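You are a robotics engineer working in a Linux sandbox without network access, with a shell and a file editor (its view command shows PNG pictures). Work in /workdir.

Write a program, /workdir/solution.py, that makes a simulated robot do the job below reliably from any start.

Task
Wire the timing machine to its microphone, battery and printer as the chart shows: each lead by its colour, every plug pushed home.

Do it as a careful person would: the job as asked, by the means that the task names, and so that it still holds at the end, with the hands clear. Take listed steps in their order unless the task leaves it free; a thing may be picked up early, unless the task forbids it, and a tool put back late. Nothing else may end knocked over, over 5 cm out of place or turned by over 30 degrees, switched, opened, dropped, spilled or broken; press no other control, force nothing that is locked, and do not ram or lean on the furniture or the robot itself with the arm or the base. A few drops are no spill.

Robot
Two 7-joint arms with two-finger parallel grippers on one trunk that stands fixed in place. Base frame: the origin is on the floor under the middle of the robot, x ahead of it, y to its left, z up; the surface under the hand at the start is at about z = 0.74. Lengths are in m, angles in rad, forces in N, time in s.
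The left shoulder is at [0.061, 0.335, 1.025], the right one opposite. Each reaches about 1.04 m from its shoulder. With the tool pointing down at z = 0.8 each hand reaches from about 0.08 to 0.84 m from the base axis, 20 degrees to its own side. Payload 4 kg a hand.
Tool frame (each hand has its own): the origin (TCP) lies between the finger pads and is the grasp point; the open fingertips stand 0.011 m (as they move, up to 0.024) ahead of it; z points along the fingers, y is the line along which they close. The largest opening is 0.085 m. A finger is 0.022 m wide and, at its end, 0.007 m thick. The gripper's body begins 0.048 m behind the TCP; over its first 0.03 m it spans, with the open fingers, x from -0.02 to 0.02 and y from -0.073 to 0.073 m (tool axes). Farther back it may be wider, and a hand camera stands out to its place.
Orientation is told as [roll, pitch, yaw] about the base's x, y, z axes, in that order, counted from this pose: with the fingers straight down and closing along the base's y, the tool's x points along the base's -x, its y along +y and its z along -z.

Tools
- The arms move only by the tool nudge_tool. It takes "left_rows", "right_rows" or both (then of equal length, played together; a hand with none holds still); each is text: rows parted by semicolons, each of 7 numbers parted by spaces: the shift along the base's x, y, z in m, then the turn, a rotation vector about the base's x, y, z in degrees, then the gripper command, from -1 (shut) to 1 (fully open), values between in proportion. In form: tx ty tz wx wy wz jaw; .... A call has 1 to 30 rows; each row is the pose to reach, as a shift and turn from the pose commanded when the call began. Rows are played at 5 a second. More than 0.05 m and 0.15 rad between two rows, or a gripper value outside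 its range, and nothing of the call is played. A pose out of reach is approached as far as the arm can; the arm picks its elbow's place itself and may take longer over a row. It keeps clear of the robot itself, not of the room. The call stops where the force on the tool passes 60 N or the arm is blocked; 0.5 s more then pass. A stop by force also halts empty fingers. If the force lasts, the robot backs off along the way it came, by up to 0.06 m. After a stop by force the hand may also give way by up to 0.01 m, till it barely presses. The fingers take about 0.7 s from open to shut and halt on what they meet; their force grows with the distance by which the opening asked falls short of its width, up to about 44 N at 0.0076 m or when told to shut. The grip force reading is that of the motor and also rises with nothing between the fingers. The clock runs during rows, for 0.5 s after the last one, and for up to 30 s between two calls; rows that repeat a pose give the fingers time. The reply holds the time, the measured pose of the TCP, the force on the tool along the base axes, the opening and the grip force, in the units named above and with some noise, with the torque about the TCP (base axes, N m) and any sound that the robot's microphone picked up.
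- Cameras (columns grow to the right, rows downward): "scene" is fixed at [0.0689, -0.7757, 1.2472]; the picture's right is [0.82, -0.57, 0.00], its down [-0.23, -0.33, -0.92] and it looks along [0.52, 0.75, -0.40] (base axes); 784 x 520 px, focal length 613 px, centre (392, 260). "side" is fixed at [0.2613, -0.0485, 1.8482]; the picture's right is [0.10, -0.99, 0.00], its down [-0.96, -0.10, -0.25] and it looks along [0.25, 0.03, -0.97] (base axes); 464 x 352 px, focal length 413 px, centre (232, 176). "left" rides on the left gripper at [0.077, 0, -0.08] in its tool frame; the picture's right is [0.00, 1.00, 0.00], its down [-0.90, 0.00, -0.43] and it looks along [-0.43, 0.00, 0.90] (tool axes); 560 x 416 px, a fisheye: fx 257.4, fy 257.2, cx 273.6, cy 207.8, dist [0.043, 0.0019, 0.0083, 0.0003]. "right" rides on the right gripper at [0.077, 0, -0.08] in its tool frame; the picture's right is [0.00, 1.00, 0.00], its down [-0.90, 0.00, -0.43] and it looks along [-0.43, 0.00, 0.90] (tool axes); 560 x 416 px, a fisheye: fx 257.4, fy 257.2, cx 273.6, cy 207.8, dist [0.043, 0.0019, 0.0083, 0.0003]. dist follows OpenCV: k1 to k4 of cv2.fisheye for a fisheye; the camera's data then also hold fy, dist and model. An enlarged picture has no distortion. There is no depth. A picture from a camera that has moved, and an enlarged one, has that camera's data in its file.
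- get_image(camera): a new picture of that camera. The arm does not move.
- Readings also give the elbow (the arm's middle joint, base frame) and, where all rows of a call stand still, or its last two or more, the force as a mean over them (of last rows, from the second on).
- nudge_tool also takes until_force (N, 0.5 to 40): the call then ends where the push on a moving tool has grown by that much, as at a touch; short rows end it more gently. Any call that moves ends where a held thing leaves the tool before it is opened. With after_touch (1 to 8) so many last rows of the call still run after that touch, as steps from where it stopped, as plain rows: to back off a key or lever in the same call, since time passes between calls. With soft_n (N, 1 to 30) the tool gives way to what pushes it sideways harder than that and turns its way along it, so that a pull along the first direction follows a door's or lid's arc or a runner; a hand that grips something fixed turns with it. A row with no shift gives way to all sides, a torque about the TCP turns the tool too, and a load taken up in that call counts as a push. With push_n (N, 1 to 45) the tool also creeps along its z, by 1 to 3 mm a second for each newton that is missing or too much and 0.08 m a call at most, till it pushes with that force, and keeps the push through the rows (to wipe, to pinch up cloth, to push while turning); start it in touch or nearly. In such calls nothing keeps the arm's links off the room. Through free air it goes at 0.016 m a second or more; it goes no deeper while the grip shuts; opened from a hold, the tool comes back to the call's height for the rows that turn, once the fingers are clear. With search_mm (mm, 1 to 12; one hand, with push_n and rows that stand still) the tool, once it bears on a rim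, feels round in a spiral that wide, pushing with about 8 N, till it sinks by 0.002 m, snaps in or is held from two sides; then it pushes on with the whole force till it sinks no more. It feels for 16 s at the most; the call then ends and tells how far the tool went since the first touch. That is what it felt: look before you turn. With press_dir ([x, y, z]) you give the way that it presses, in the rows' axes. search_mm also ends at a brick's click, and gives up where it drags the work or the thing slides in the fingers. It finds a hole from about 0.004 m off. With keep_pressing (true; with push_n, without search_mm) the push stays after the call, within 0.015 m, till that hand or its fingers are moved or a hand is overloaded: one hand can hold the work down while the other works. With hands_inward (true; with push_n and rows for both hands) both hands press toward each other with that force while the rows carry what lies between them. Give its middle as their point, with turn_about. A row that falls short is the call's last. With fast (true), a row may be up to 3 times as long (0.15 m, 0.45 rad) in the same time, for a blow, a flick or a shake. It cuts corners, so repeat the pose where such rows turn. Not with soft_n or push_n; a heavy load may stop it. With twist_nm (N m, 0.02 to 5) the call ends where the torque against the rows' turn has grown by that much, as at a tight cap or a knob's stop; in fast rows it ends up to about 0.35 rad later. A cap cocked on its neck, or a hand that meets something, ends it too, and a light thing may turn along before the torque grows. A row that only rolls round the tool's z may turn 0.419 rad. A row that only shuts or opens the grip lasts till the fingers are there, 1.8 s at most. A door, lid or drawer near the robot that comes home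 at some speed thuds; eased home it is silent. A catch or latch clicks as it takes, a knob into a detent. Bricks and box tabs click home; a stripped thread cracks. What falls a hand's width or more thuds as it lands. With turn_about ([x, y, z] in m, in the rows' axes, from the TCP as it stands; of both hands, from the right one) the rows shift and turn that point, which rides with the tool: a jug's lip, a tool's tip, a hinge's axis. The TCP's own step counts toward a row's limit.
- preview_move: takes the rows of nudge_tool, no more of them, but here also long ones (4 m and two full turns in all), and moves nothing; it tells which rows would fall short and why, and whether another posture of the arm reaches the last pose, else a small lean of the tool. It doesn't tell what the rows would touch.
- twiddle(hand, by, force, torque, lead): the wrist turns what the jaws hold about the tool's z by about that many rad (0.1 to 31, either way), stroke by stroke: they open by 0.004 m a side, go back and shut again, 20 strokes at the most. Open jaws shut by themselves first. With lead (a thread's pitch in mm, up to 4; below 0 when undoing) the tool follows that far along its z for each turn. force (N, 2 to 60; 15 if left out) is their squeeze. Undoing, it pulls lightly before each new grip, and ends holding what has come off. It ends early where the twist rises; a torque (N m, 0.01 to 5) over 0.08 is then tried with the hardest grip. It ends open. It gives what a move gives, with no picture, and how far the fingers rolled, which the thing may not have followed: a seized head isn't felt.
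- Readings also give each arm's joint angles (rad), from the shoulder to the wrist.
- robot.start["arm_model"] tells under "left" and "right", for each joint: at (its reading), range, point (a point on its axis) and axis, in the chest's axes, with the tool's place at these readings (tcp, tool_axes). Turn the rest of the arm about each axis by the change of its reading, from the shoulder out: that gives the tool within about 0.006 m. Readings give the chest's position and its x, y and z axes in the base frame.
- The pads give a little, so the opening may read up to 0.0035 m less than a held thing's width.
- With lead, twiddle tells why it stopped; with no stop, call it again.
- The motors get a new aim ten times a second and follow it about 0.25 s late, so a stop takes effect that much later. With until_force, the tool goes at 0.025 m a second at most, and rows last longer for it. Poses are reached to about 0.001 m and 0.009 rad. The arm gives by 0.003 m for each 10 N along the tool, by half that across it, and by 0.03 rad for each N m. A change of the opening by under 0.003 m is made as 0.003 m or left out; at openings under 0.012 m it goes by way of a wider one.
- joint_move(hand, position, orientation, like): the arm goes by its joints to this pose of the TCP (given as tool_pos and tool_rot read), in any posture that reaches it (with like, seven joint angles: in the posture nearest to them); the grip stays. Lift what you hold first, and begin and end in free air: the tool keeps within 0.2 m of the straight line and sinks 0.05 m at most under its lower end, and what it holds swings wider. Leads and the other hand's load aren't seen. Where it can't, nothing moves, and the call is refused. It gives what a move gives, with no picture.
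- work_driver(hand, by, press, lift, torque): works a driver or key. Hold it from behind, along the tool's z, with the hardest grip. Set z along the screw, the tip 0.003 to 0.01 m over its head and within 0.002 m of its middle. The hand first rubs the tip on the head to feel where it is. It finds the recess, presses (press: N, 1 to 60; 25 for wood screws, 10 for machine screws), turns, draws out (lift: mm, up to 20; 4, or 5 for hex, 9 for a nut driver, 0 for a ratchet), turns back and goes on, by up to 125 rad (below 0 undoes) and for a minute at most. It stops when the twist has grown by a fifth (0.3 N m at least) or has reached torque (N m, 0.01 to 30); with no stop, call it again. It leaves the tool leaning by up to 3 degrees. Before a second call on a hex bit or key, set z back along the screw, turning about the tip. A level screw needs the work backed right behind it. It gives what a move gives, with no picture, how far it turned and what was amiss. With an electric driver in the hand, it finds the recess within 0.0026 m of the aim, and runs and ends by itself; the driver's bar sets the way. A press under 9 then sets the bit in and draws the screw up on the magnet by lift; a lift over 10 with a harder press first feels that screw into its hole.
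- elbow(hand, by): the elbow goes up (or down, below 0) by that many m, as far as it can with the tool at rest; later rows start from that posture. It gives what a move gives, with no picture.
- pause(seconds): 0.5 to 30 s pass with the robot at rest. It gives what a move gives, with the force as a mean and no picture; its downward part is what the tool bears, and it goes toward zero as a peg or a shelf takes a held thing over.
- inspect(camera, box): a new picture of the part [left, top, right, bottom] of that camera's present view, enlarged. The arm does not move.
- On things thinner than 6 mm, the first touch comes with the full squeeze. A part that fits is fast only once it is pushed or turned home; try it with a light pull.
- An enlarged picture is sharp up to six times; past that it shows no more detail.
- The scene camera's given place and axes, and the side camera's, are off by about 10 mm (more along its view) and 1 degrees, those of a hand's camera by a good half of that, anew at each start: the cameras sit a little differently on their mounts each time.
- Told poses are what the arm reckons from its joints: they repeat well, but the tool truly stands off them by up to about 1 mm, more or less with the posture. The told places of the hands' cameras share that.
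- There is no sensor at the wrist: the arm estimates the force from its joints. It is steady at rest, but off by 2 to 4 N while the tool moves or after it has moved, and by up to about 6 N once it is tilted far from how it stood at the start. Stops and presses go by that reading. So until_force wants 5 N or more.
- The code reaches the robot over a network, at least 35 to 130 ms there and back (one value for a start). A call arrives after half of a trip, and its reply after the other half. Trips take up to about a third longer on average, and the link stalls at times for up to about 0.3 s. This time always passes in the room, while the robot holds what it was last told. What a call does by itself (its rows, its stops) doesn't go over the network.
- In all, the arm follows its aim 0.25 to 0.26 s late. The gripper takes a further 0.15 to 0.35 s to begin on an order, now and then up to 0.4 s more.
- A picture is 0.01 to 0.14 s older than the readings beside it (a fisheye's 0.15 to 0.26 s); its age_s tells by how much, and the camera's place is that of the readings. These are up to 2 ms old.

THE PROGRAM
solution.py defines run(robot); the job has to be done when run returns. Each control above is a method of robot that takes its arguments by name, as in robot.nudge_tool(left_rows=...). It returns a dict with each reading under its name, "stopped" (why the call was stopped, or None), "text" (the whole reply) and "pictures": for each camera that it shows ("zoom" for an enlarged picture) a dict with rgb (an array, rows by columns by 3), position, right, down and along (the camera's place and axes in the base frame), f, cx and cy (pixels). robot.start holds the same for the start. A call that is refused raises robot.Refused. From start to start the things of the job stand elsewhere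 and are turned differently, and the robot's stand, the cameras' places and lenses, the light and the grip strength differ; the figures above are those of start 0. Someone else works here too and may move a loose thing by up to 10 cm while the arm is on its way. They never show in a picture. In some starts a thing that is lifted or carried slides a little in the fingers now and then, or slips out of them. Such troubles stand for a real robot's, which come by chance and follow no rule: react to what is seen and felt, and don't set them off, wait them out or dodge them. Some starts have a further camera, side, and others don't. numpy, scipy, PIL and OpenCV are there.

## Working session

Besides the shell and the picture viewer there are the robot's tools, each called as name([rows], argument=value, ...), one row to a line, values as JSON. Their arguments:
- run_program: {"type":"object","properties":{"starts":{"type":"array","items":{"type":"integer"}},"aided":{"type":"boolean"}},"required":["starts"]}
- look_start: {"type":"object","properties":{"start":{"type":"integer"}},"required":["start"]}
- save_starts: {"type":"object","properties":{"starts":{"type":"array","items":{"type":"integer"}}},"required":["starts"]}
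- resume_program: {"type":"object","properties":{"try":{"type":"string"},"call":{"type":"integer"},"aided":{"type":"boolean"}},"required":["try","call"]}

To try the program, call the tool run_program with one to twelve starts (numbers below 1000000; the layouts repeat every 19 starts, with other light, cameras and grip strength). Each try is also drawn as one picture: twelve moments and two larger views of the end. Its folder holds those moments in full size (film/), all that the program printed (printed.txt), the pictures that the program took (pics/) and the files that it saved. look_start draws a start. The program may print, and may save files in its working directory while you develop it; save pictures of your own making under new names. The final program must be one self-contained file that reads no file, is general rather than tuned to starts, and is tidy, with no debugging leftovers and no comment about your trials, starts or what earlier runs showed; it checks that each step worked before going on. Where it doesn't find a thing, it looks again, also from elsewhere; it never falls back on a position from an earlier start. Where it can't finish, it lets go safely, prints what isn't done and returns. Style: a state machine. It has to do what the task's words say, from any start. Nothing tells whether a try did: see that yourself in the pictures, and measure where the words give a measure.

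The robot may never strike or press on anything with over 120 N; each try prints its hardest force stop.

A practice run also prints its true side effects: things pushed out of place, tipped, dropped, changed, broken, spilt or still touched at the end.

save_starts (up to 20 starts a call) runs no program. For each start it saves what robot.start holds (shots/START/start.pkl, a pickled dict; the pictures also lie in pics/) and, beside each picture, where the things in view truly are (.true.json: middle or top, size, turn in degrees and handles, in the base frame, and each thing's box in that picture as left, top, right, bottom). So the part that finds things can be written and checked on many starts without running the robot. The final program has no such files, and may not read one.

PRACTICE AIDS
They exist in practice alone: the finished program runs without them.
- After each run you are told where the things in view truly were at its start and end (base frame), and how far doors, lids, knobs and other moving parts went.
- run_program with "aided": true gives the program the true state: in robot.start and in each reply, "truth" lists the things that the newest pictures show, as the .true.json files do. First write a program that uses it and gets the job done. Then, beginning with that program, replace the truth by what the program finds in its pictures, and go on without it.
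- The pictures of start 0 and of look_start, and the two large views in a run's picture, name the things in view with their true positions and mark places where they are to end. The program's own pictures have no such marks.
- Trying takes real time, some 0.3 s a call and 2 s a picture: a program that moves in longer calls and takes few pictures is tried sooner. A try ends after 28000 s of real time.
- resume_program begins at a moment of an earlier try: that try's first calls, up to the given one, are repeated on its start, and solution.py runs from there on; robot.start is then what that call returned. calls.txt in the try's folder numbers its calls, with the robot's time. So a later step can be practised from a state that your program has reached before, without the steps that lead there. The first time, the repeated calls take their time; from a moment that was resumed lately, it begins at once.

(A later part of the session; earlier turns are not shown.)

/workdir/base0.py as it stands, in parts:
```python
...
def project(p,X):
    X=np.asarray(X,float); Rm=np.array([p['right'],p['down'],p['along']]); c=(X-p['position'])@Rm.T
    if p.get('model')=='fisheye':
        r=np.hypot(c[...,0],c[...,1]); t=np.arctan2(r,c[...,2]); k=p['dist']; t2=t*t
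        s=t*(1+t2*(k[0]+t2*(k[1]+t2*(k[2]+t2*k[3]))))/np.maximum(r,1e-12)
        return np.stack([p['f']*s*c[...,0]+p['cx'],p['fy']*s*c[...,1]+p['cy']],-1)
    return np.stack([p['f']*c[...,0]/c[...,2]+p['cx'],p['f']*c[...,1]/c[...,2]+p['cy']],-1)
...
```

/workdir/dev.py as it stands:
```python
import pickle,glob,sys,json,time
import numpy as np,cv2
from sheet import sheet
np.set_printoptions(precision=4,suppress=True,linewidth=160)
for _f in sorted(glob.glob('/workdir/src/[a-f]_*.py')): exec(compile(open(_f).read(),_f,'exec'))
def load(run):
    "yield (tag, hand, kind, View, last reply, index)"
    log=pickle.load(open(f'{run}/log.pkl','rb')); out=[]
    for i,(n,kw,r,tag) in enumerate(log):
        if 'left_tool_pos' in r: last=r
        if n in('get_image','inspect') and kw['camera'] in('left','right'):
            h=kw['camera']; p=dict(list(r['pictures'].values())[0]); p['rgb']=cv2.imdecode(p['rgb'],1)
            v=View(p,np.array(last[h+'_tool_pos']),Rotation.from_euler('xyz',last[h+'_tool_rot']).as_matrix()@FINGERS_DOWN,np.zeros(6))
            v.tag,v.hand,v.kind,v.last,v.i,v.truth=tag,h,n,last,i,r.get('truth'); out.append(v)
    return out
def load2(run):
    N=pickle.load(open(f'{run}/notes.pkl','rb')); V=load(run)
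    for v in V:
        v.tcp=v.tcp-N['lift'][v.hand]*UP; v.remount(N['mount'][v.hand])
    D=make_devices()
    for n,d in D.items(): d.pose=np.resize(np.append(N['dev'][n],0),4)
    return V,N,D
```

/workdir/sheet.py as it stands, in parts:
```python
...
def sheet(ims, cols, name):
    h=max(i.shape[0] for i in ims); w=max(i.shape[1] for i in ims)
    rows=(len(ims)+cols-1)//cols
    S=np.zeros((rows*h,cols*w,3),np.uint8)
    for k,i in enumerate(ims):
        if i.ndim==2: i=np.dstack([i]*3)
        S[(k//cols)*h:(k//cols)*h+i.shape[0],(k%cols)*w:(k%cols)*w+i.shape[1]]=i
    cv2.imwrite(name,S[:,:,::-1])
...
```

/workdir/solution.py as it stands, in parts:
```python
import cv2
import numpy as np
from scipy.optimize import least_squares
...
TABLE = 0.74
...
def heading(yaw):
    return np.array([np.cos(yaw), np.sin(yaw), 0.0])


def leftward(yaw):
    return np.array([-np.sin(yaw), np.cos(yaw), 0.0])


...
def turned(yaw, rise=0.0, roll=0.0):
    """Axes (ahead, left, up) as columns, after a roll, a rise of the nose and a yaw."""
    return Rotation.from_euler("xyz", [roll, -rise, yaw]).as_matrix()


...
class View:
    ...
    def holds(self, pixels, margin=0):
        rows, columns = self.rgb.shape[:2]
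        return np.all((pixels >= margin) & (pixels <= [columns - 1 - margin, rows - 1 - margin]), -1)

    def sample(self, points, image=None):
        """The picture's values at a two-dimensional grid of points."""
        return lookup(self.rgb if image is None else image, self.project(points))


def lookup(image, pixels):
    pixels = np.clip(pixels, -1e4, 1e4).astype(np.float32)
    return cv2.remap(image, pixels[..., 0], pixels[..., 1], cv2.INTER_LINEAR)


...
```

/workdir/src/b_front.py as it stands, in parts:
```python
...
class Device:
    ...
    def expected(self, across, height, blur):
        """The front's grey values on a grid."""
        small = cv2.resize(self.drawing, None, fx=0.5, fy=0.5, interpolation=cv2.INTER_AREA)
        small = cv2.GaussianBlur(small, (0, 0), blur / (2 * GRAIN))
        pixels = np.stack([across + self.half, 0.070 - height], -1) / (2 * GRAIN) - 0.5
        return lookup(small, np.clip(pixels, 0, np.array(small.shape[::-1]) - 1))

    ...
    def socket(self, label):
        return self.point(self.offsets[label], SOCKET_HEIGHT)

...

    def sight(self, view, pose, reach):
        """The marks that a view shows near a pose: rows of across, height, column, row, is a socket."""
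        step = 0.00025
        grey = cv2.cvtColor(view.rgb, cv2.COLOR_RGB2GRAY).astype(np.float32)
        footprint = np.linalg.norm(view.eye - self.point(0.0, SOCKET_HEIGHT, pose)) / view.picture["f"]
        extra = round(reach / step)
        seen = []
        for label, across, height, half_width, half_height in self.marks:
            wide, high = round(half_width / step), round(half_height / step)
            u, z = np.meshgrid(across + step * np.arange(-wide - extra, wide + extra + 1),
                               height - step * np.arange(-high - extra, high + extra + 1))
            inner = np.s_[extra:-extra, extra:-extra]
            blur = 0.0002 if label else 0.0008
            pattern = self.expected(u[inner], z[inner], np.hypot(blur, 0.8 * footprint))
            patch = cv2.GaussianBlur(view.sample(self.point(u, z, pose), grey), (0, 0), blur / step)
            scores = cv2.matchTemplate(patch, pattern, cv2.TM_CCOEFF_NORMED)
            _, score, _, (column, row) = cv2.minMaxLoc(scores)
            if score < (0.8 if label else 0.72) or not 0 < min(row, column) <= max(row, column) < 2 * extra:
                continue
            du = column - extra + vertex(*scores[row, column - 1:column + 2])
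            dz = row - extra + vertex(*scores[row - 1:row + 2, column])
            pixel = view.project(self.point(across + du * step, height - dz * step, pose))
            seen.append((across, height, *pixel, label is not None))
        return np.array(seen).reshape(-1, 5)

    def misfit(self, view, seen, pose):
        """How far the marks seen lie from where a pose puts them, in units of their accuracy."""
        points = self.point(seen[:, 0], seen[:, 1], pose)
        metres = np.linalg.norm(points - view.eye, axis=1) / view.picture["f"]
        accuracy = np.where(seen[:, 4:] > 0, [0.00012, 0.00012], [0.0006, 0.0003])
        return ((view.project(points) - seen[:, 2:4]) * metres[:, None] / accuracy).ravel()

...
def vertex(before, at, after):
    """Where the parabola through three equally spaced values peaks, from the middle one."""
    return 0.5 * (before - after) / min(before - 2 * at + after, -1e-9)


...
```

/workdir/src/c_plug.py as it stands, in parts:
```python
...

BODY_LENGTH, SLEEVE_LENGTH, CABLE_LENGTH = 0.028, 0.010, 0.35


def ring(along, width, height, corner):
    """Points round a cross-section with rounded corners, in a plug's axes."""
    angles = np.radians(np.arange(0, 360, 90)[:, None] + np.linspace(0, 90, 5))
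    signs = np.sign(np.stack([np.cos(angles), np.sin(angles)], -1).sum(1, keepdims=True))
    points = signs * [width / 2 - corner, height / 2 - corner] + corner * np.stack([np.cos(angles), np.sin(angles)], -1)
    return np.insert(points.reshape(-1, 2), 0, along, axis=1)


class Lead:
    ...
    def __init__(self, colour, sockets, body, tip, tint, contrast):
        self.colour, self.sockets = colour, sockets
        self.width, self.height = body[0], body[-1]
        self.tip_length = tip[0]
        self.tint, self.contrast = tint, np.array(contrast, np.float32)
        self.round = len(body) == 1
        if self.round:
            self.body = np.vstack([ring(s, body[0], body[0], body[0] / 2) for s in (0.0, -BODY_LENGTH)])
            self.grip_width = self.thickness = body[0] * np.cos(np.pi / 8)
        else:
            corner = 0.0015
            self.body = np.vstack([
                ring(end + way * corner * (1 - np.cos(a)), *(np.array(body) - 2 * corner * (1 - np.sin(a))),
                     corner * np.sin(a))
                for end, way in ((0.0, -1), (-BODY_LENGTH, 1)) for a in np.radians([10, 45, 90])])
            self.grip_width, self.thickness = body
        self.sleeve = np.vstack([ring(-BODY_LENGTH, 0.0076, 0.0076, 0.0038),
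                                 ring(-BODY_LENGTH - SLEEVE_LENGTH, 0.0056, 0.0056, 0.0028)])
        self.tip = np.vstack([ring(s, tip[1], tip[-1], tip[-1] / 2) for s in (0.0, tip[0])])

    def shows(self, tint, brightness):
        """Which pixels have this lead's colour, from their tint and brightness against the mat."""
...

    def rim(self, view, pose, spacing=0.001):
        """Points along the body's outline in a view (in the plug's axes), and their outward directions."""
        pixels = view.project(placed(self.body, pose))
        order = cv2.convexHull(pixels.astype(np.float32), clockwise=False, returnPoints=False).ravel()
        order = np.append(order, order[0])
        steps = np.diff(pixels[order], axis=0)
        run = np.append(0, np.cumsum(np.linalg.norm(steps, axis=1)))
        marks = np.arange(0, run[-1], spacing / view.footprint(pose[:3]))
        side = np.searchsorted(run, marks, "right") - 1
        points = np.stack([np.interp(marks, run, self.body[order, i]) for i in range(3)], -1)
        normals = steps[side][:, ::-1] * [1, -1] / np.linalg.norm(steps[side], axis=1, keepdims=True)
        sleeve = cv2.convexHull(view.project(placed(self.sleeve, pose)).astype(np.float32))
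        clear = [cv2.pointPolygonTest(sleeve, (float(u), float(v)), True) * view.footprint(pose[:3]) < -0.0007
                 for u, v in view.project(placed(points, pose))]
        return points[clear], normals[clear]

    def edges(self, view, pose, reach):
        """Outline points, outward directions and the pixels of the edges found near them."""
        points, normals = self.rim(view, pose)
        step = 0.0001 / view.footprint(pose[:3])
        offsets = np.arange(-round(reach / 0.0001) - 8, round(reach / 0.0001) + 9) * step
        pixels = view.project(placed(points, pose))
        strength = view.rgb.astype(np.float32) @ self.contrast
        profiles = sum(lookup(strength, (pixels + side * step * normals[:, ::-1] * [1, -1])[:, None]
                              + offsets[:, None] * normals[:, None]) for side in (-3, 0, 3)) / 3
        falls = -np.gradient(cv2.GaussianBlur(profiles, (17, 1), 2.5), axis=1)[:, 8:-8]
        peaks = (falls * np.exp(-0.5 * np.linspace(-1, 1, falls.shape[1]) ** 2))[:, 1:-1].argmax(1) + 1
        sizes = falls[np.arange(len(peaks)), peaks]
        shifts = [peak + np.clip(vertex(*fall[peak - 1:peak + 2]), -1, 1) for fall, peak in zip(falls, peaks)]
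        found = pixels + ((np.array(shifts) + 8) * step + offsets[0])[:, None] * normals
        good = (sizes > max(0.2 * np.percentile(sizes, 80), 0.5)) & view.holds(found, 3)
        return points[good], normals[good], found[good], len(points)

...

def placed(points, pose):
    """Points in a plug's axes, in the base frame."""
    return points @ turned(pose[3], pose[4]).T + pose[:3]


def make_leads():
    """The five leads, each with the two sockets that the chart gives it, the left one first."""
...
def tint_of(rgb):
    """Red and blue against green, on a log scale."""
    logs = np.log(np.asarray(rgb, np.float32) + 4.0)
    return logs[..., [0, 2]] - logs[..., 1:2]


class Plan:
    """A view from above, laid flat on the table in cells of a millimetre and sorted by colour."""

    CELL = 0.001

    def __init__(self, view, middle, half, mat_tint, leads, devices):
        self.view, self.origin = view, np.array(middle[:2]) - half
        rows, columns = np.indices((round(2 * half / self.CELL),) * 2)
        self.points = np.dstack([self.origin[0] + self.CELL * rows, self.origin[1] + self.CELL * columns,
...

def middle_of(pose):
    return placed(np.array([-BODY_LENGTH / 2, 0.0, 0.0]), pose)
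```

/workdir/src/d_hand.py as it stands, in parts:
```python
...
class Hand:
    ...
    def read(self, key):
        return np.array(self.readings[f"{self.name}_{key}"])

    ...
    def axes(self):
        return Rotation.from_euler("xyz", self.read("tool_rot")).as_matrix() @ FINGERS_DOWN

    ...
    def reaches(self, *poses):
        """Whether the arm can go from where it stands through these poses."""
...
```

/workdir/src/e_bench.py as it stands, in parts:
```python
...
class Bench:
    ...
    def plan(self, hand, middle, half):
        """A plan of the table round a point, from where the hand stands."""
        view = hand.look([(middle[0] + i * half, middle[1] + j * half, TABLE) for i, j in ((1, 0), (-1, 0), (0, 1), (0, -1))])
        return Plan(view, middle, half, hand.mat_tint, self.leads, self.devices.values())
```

```bash
cd /workdir; python - <<'E'
s=open('/workdir/src/a_core.py').read()
s=s.replace("import cv2\n","from dataclasses import dataclass\nfrom enum import Enum, auto\n\nimport cv2\n",1)
open('/workdir/src/a_core.py','w').write(s)

s=open('/workdir/src/b_front.py').read()
old=s[s.index('    def sight('):s.index('    def misfit(')]
new='''    def spot(self, view, pose, mark, reach):
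        """Where on the front a view shows a mark, as a point, or None if it doesn't."""
        label, across, height, half_width, half_height = mark
        step = 0.00025
        extra, wide, high = round(reach / step), round(half_width / step), round(half_height / step)
        u, z = np.meshgrid(across + step * np.arange(-wide - extra, wide + extra + 1),
                           height - step * np.arange(-high - extra, high + extra + 1))
        inner = np.s_[extra:-extra, extra:-extra]
        blur = 0.0002 if label else 0.0008
        footprint = view.footprint(self.point(across, height, pose))
        pattern = self.expected(u[inner], z[inner], np.hypot(blur, 0.8 * footprint))
        patch = cv2.cvtColor(view.sample(self.point(u, z, pose)), cv2.COLOR_RGB2GRAY).astype(np.float32)
        scores = cv2.matchTemplate(cv2.GaussianBlur(patch, (0, 0), blur / step), pattern, cv2.TM_CCOEFF_NORMED)
        _, score, _, (column, row) = cv2.minMaxLoc(scores)
        self.score = score  #DBG
        if score < 0.75 or not 0 < min(row, column) <= max(row, column) < 2 * extra:
            return None
        du = column - extra + vertex(*scores[row, column - 1:column + 2])
        dz = row - extra + vertex(*scores[row - 1:row + 2, column])
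        return self.point(across + du * step, height - dz * step, pose)

    def sight(self, view, pose, reach):
        """The marks that a view shows near a pose: rows of across, height, column, row, is a socket."""
        spots = [(mark, self.spot(view, pose, mark, reach)) for mark in self.marks]
        return np.array([(*mark[1:3], *view.project(point), mark[0] is not None)
                         for mark, point in spots if point is not None]).reshape(-1, 5)

    def socket_in(self, view, label):
        """A socket's middle as a view through the fingers shows it, or None."""
        _, across, height, half_width, half_height = next(mark for mark in self.marks if mark[0] == label)
        point = self.spot(view, self.pose, (label, across, height, half_width - 0.0016, half_height - 0.0016), 0.004)
        if point is None:
            return None
        ray = point - view.eye
        return view.eye + ray * ((self.socket(label) - view.eye) @ ray) / (ray @ ray)

'''
s=s.replace(old,new)
open('/workdir/src/b_front.py','w').write(s)

s=open('/workdir/src/c_plug.py').read()
old=s[s.index('    def edges('):s.index('def placed(')]
new='''    def edges(self, view, pose, reach, held):
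        """Outline points, outward directions and the pixels of the edges found near them."""
        points, normals = self.rim(view, pose)
        if held:
            bare = (points[:, 0] < 0.002 - BODY_LENGTH) | (abs(points[:, 1]) < self.grip_width / 2 - 0.0015)
            points, normals = points[bare], normals[bare]
        step = 0.0001 / view.footprint(pose[:3])
        offsets = np.arange(-round(reach / 0.0001) - 8, round(reach / 0.0001) + 9) * step
        pixels = view.project(placed(points, pose))
        strength = view.rgb.astype(np.float32) @ self.contrast
        profiles = sum(lookup(strength, (pixels + side * step * normals[:, ::-1] * [1, -1])[:, None]
                              + offsets[:, None] * normals[:, None]) for side in (-2, 0, 2)) / 3
        falls = -np.gradient(cv2.GaussianBlur(profiles, (17, 1), 2.0), axis=1)[:, 8:-8]
        peaks = (falls * np.exp(-0.5 * np.linspace(-1, 1, falls.shape[1]) ** 2))[:, 1:-1].argmax(1) + 1
        sizes = falls[np.arange(len(peaks)), peaks]
        shifts = [peak + np.clip(vertex(*fall[peak - 1:peak + 2]), -1, 1) for fall, peak in zip(falls, peaks)]
        found = pixels + ((np.array(shifts) + 8) * step + offsets[0])[:, None] * normals
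        good = (sizes > max(0.15 * np.percentile(sizes, 80), 1.0)) & view.holds(found, 3)
        return points[good], normals[good], found[good], len(points)

    def fit(self, views, prior, leeway, reaches=(0.003, 0.0015, 0.0007), held=False):
        """Refine a plug's pose on its outline, within a leeway along its own axes.

        Returns the pose and the least share of the outline that any of the views bears out.
        """
        pose = prior
        for reach in reaches:
            sights = [self.edges(view, pose, reach, held) for view in views]

            def gaps(p):
                return [((view.project(placed(points, p)) - found) * normals).sum(1) * view.footprint(prior[:3])
                        for view, (points, normals, found, _) in zip(views, sights)]

            def cost(p):
                scaled = np.concatenate(gaps(p)) / (reach / 3)
                change = np.append((p - prior)[:3] @ turned(prior[3]), (p - prior)[3:])
                return np.append(scaled / (1 + scaled ** 2) ** 0.4, change / leeway * (reaches[-1] / reach))

            pose = least_squares(cost, pose, x_scale=[0.001, 0.001, 0.001, 0.05, 0.05], max_nfev=20).x
        return pose, min(np.sum(abs(gap) < 0.0004) / sight[3] for gap, sight in zip(gaps(pose), sights))


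'''
s=s.replace(old,new)
s=s.replace("def rim(self, view, pose, spacing=0.001):","def rim(self, view, pose):").replace("spacing / view.footprint","0.0006 / view.footprint")
s=s.replace('''        self.tip = np.vstack([ring(s, tip[1], tip[-1], tip[-1] / 2) for s in (0.0, tip[0])])
''','''        self.tip = np.vstack([ring(s, tip[1], tip[-1], tip[-1] / 2) for s in (0.0, tip[0])])
        self.opening = self.width + 0.008
''')
old=s[s.index('class Plan:'):]
new='''def middle_of(pose):
    return placed(np.array([-BODY_LENGTH / 2, 0.0, 0.0]), pose)


def patch(middle, yaw, along, across):
    """A grid of points a millimetre apart over two ranges from a point, ahead and to the left."""
    s, t = np.meshgrid(np.arange(along[0], along[1] + 1e-4, 0.001), np.arange(across[0], across[1] + 1e-4, 0.001))
    return middle + s[..., None] * heading(yaw) + t[..., None] * leftward(yaw)


class Plan:
    """A view from above, laid flat on the table in cells of a millimetre and sorted by colour."""

    CELL = 0.001
    LEVEL = TABLE + 0.005

    def __init__(self, view, middle, half, mat_tint, leads, solids):
        self.view, self.origin = view, np.array(middle[:2]) - half
        rows, columns = np.indices((round(2 * half / self.CELL),) * 2)
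        self.points = np.dstack([self.origin[0] + self.CELL * rows, self.origin[1] + self.CELL * columns,
                                 np.full(rows.shape, self.LEVEL)])
        pixels = view.project(self.points)
        rgb = lookup(cv2.GaussianBlur(view.rgb, (0, 0), 0.3 * self.CELL / view.footprint(self.points[0, 0])), pixels)
        self.seen = view.holds(pixels, 2) & (rgb.max(-1) > 20) & ~self.behind(solids)
        self.seen[[0, -1]] = self.seen[:, [0, -1]] = False
        tint = tint_of(rgb)
        for _ in range(3):
            near = self.seen & (np.linalg.norm(tint - mat_tint, axis=-1) < 0.12)
            mat_tint = np.median(tint[near], 0) if near.sum() > 500 else mat_tint
        tint -= mat_tint
        light = np.log(rgb.mean(-1, dtype=np.float32) + 4.0)
        brightness = light - cv2.blur(cv2.morphologyEx(light, cv2.MORPH_OPEN, np.ones((25, 25))), (5, 5))
        self.colours = {lead.colour: self.seen & lead.shows(tint, brightness) for lead in leads}
        self.leads = np.any(list(self.colours.values()), 0)
        self.mat = self.seen & (np.linalg.norm(tint, axis=-1) < 0.12) & ~self.leads
        wood = self.seen & (np.linalg.norm(tint - WOOD_TINT, axis=-1) < 0.25)
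        top = cv2.morphologyEx((self.mat | wood).astype(np.uint8), cv2.MORPH_OPEN, np.ones((7, 7)))
        self.table = cv2.morphologyEx(top, cv2.MORPH_CLOSE, np.ones((41, 41))) > 0
        self.plugs = {lead.colour: self.find_plugs(lead) for lead in leads}
        self.bulky = self.behind([placed(part, pose) for lead in leads for _, pose in self.plugs[lead.colour]
                                  for part in (lead.body, lead.tip)])
        self.rgb = rgb  #DBG

    def cells(self, points):
        """Row and column where the camera's sight through each point meets the plan."""
        ray = np.asarray(points) - self.view.eye
        spots = self.view.eye + ray * ((self.LEVEL - self.view.eye[2]) / ray[..., 2:])
        return (spots[..., :2] - self.origin) / self.CELL

    def behind(self, solids):
        """The cells that convex things hide, each given by its corners."""
        mask = np.zeros(self.points.shape[:2], np.uint8)
        for corners in solids:
            cv2.fillConvexPoly(mask, cv2.convexHull(np.round(self.cells(corners)[:, ::-1]).astype(np.int32)), 1)
        return mask > 0

    def at(self, image, points):
        """A map's values at points."""
        cells = self.cells(points)
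        return lookup(image.astype(np.float32), cells.reshape(1, -1, 2)[..., ::-1]).reshape(cells.shape[:-1])

    def shows(self, pose):
        """Whether a plug at this pose would be in full view."""
        return self.at(self.seen, patch(pose[:3], pose[3], (-0.045, 0.0), (-0.012, 0.012))).mean() > 0.97

    def find_plugs(self, lead):
        """Where a lead's plugs seem to lie: (score, pose), the best first."""
        own = self.colours[lead.colour]
        others = cv2.dilate((self.leads & ~own).astype(np.uint8), np.ones((3, 3))) > 0
        evidence = np.where(own, 1.0, np.where(others | ~self.seen, 0.45, 0.0)).astype(np.float32)
        mass = cv2.blur(own.astype(np.float32), (11, 11)) * self.table
        along, across = np.meshgrid(np.arange(-0.052, 0.0161, 0.001), np.arange(-0.013, 0.0131, 0.001))
        body = (abs(along + BODY_LENGTH / 2) < BODY_LENGTH / 2) & (abs(across) < lead.width / 2 - 0.0005)
        tail = (along < -BODY_LENGTH) & (abs(across) < 0.0021)
        around = ((abs(across) > np.where(along < -BODY_LENGTH - 0.002, 0.005, lead.width / 2 + 0.0015))
                  | (along > (0.011 if lead.colour == "white" else 0.002)))
        ahead = around & (along > 0) & (abs(across) < 0.004)
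        weights = (0.75 * body / body.sum() + 0.25 * tail / tail.sum()
                   - 0.8 * around / around.sum() - 0.1 * ahead / ahead.sum()).astype(np.float32)
        matches = []
        while mass.max() > 0.5 and len(matches) < 600:
            row, column = np.unravel_index(mass.argmax(), mass.shape)
            cv2.circle(mass, (int(column), int(row)), 12, 0, -1)
            for yaw in np.radians(np.arange(-180, 180, 6)):
                grid = patch(self.points[row, column], yaw, (-0.052, 0.044), (-0.019, 0.019))
                _, score, _, (i, j) = cv2.minMaxLoc(cv2.matchTemplate(self.at(evidence, grid), weights, cv2.TM_CCORR))
                matches.append((score, np.array([*grid[j + 13, i + 52, :2], TABLE + lead.thickness / 2, yaw, 0.0])))
        plugs = []
        for score, pose in sorted(matches, key=lambda match: -match[0]):
            if score < 0.62:
                break
            if not any(overlap(pose, other) for _, other in plugs):
                plugs.append((score, pose))
        return plugs

    def has_room(self, middle, yaw, width, opening):
        """Whether the open fingers can come down on both sides of a thing without meeting another."""
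        clutter = self.leads | ~self.seen
        for side in (-1, 1):
            tip = patch(middle, yaw, (-0.012, 0.012), sorted(side * np.array([width / 2 + 0.0025, opening / 2 + 0.008])))
            link = patch(middle, yaw, (-0.013, 0.013), sorted(side * np.array([width / 2 + 0.003, opening / 2 + 0.014])))
            if self.at(clutter, tip).sum() > 5 or self.at(self.bulky, link).sum() > 5:
                return False
        return True

    def is_covered(self, lead, pose):
        """Whether another lead lies over a plug or crosses its tip."""
        others = self.leads & ~self.colours[lead.colour]
        body = patch(pose[:3], pose[3], (0.002 - BODY_LENGTH, -0.003), (0.002 - lead.width / 2, lead.width / 2 - 0.002))
        beside = [patch(pose[:3], pose[3], (0.0, lead.tip_length), sorted(side * np.array([0.0085, 0.011])))
                  for side in (-1, 1)]
        return self.at(others, body).sum() > 25 or all(self.at(others, strip).sum() > 4 for strip in beside)

    def is_free(self, lead, pose):
        """Whether a plug can be taken by its body and lifted."""
        return (self.has_room(middle_of(pose), pose[3], lead.width, lead.opening)
                and not self.is_covered(lead, pose))

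    def trace(self, lead, pose):
        """The cable behind a plug: (point, yaw towards the plug) at every 4 mm where it is on top."""
        own = cv2.GaussianBlur(self.colours[lead.colour].astype(np.float32), (0, 0), 1.2)
        point, yaw = placed(np.array([-BODY_LENGTH - SLEEVE_LENGTH, 0.0, 0.0]), pose), pose[3]
        path, missed = [], 0
        for _ in range(40):
            turns = yaw + np.radians(np.arange(-24, 25, 3))
            values = np.array([self.at(own, point - np.outer([0.004, 0.008, 0.012], heading(turn))).mean()
                               - 0.3 * abs(turn - yaw) for turn in turns])
            missed = 0 if values.max() > 0.3 else missed + 1
            yaw = yaw if missed else turns[values.argmax()]
            point = point - 0.004 * heading(yaw)
            if missed > 6:
                break
            if self.at(own, point[None])[0] > 0.5:
                path.append((point, yaw))
        return path


def overlap(pose, other):
    """Whether two plugs at these poses would take up the same place."""
    line = np.outer(np.linspace(-BODY_LENGTH, 0.0, 6), [1.0, 0.0, 0.0])
    return np.linalg.norm(placed(line, pose)[:, None, :2] - placed(line, other)[None, :, :2], axis=-1).min() < 0.008
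'''
s=s.replace(old,new)
s=s.replace("BODY_LENGTH, SLEEVE_LENGTH, CABLE_LENGTH = 0.028, 0.010, 0.35\n","BODY_LENGTH, SLEEVE_LENGTH = 0.028, 0.010\nWOOD_TINT = np.array([0.45, -0.68])\n")
open('/workdir/src/c_plug.py','w').write(s)
E
cat > viz.py <<'E'
from dev import *
COL={'yellow':(255,255,0),'blue':(0,0,255),'red':(255,0,0),'white':(255,255,255),'green':(0,255,0)}
def draw_plan(P,leads,raw=False):
    im=np.zeros_like(P.rgb); im[P.seen]=(50,40,30); im[P.seen&P.table]=(120,90,60); im[P.mat]=(90,110,130)
    for c,m in P.colours.items(): im[m]=COL[c]
    if raw: im=P.rgb
    n=im.shape[0]-1; im=im[::-1,::-1].copy()
    px=lambda p:(n-P.cells(p)[...,::-1]).round().astype(int)
    for L in leads:
        for sc,p in P.plugs[L.colour]:
            a,b=px(placed(np.array([[-0.028,0,0],[0,0,0]]),p))
            cv2.arrowedLine(im,tuple(a),tuple(b),(255,0,255),1); cv2.putText(im,'%s%.2f%s'%(L.colour[0],sc,'' if P.is_free(L,p) else 'X'),tuple(b),0,0.45,(0,255,255),1)
            for q,y in P.trace(L,p)[::2]: cv2.circle(im,tuple(px(q)),1,(0,0,0) if P.has_room(q,y,0.005,0.016) else (255,0,255),-1)
    return im
def draw_fit(v,L,p,held=False,im=None):
    im=v.rgb.copy() if im is None else im
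    pts,nor,found,n=L.edges(v,p,0.0007,held)
    for u in v.project(placed(L.rim(v,p)[0],p)): cv2.circle(im,tuple((u*16).round().astype(int)),12,(255,0,255),-1,cv2.LINE_AA,4)
    for u in found: cv2.circle(im,tuple((u*16).round().astype(int)),12,(0,255,255),-1,cv2.LINE_AA,4)
    return im
E
cat > t11.py <<'E'
from viz import *
leads=make_leads(); ims=[]
for s in map(int,sys.argv[1:]):
    VV=load(f'runs/005_start{s}')
    for v in VV:
        if not(v.tag in('lead yellow','lead blue','lead white','lead green') and v.kind=='inspect'): continue
        w=[u for u in VV if u.hand==v.hand and u.tag.startswith('plug')][-1]
        t0=time.time()
        P=Plan(v,v.eye+[0.01,0,0],0.17,np.median(tint_of(w.rgb).reshape(-1,2),0),leads,[])
        ims.append(draw_plan(P,leads))
    print(time.time()-t0)
sheet(ims,4,'v/a.png')
E
python t11.py 4 6 8 9
```

```text
0.9979879856109619
0.8521819114685059
0.9518094062805176
0.5548601150512695
```

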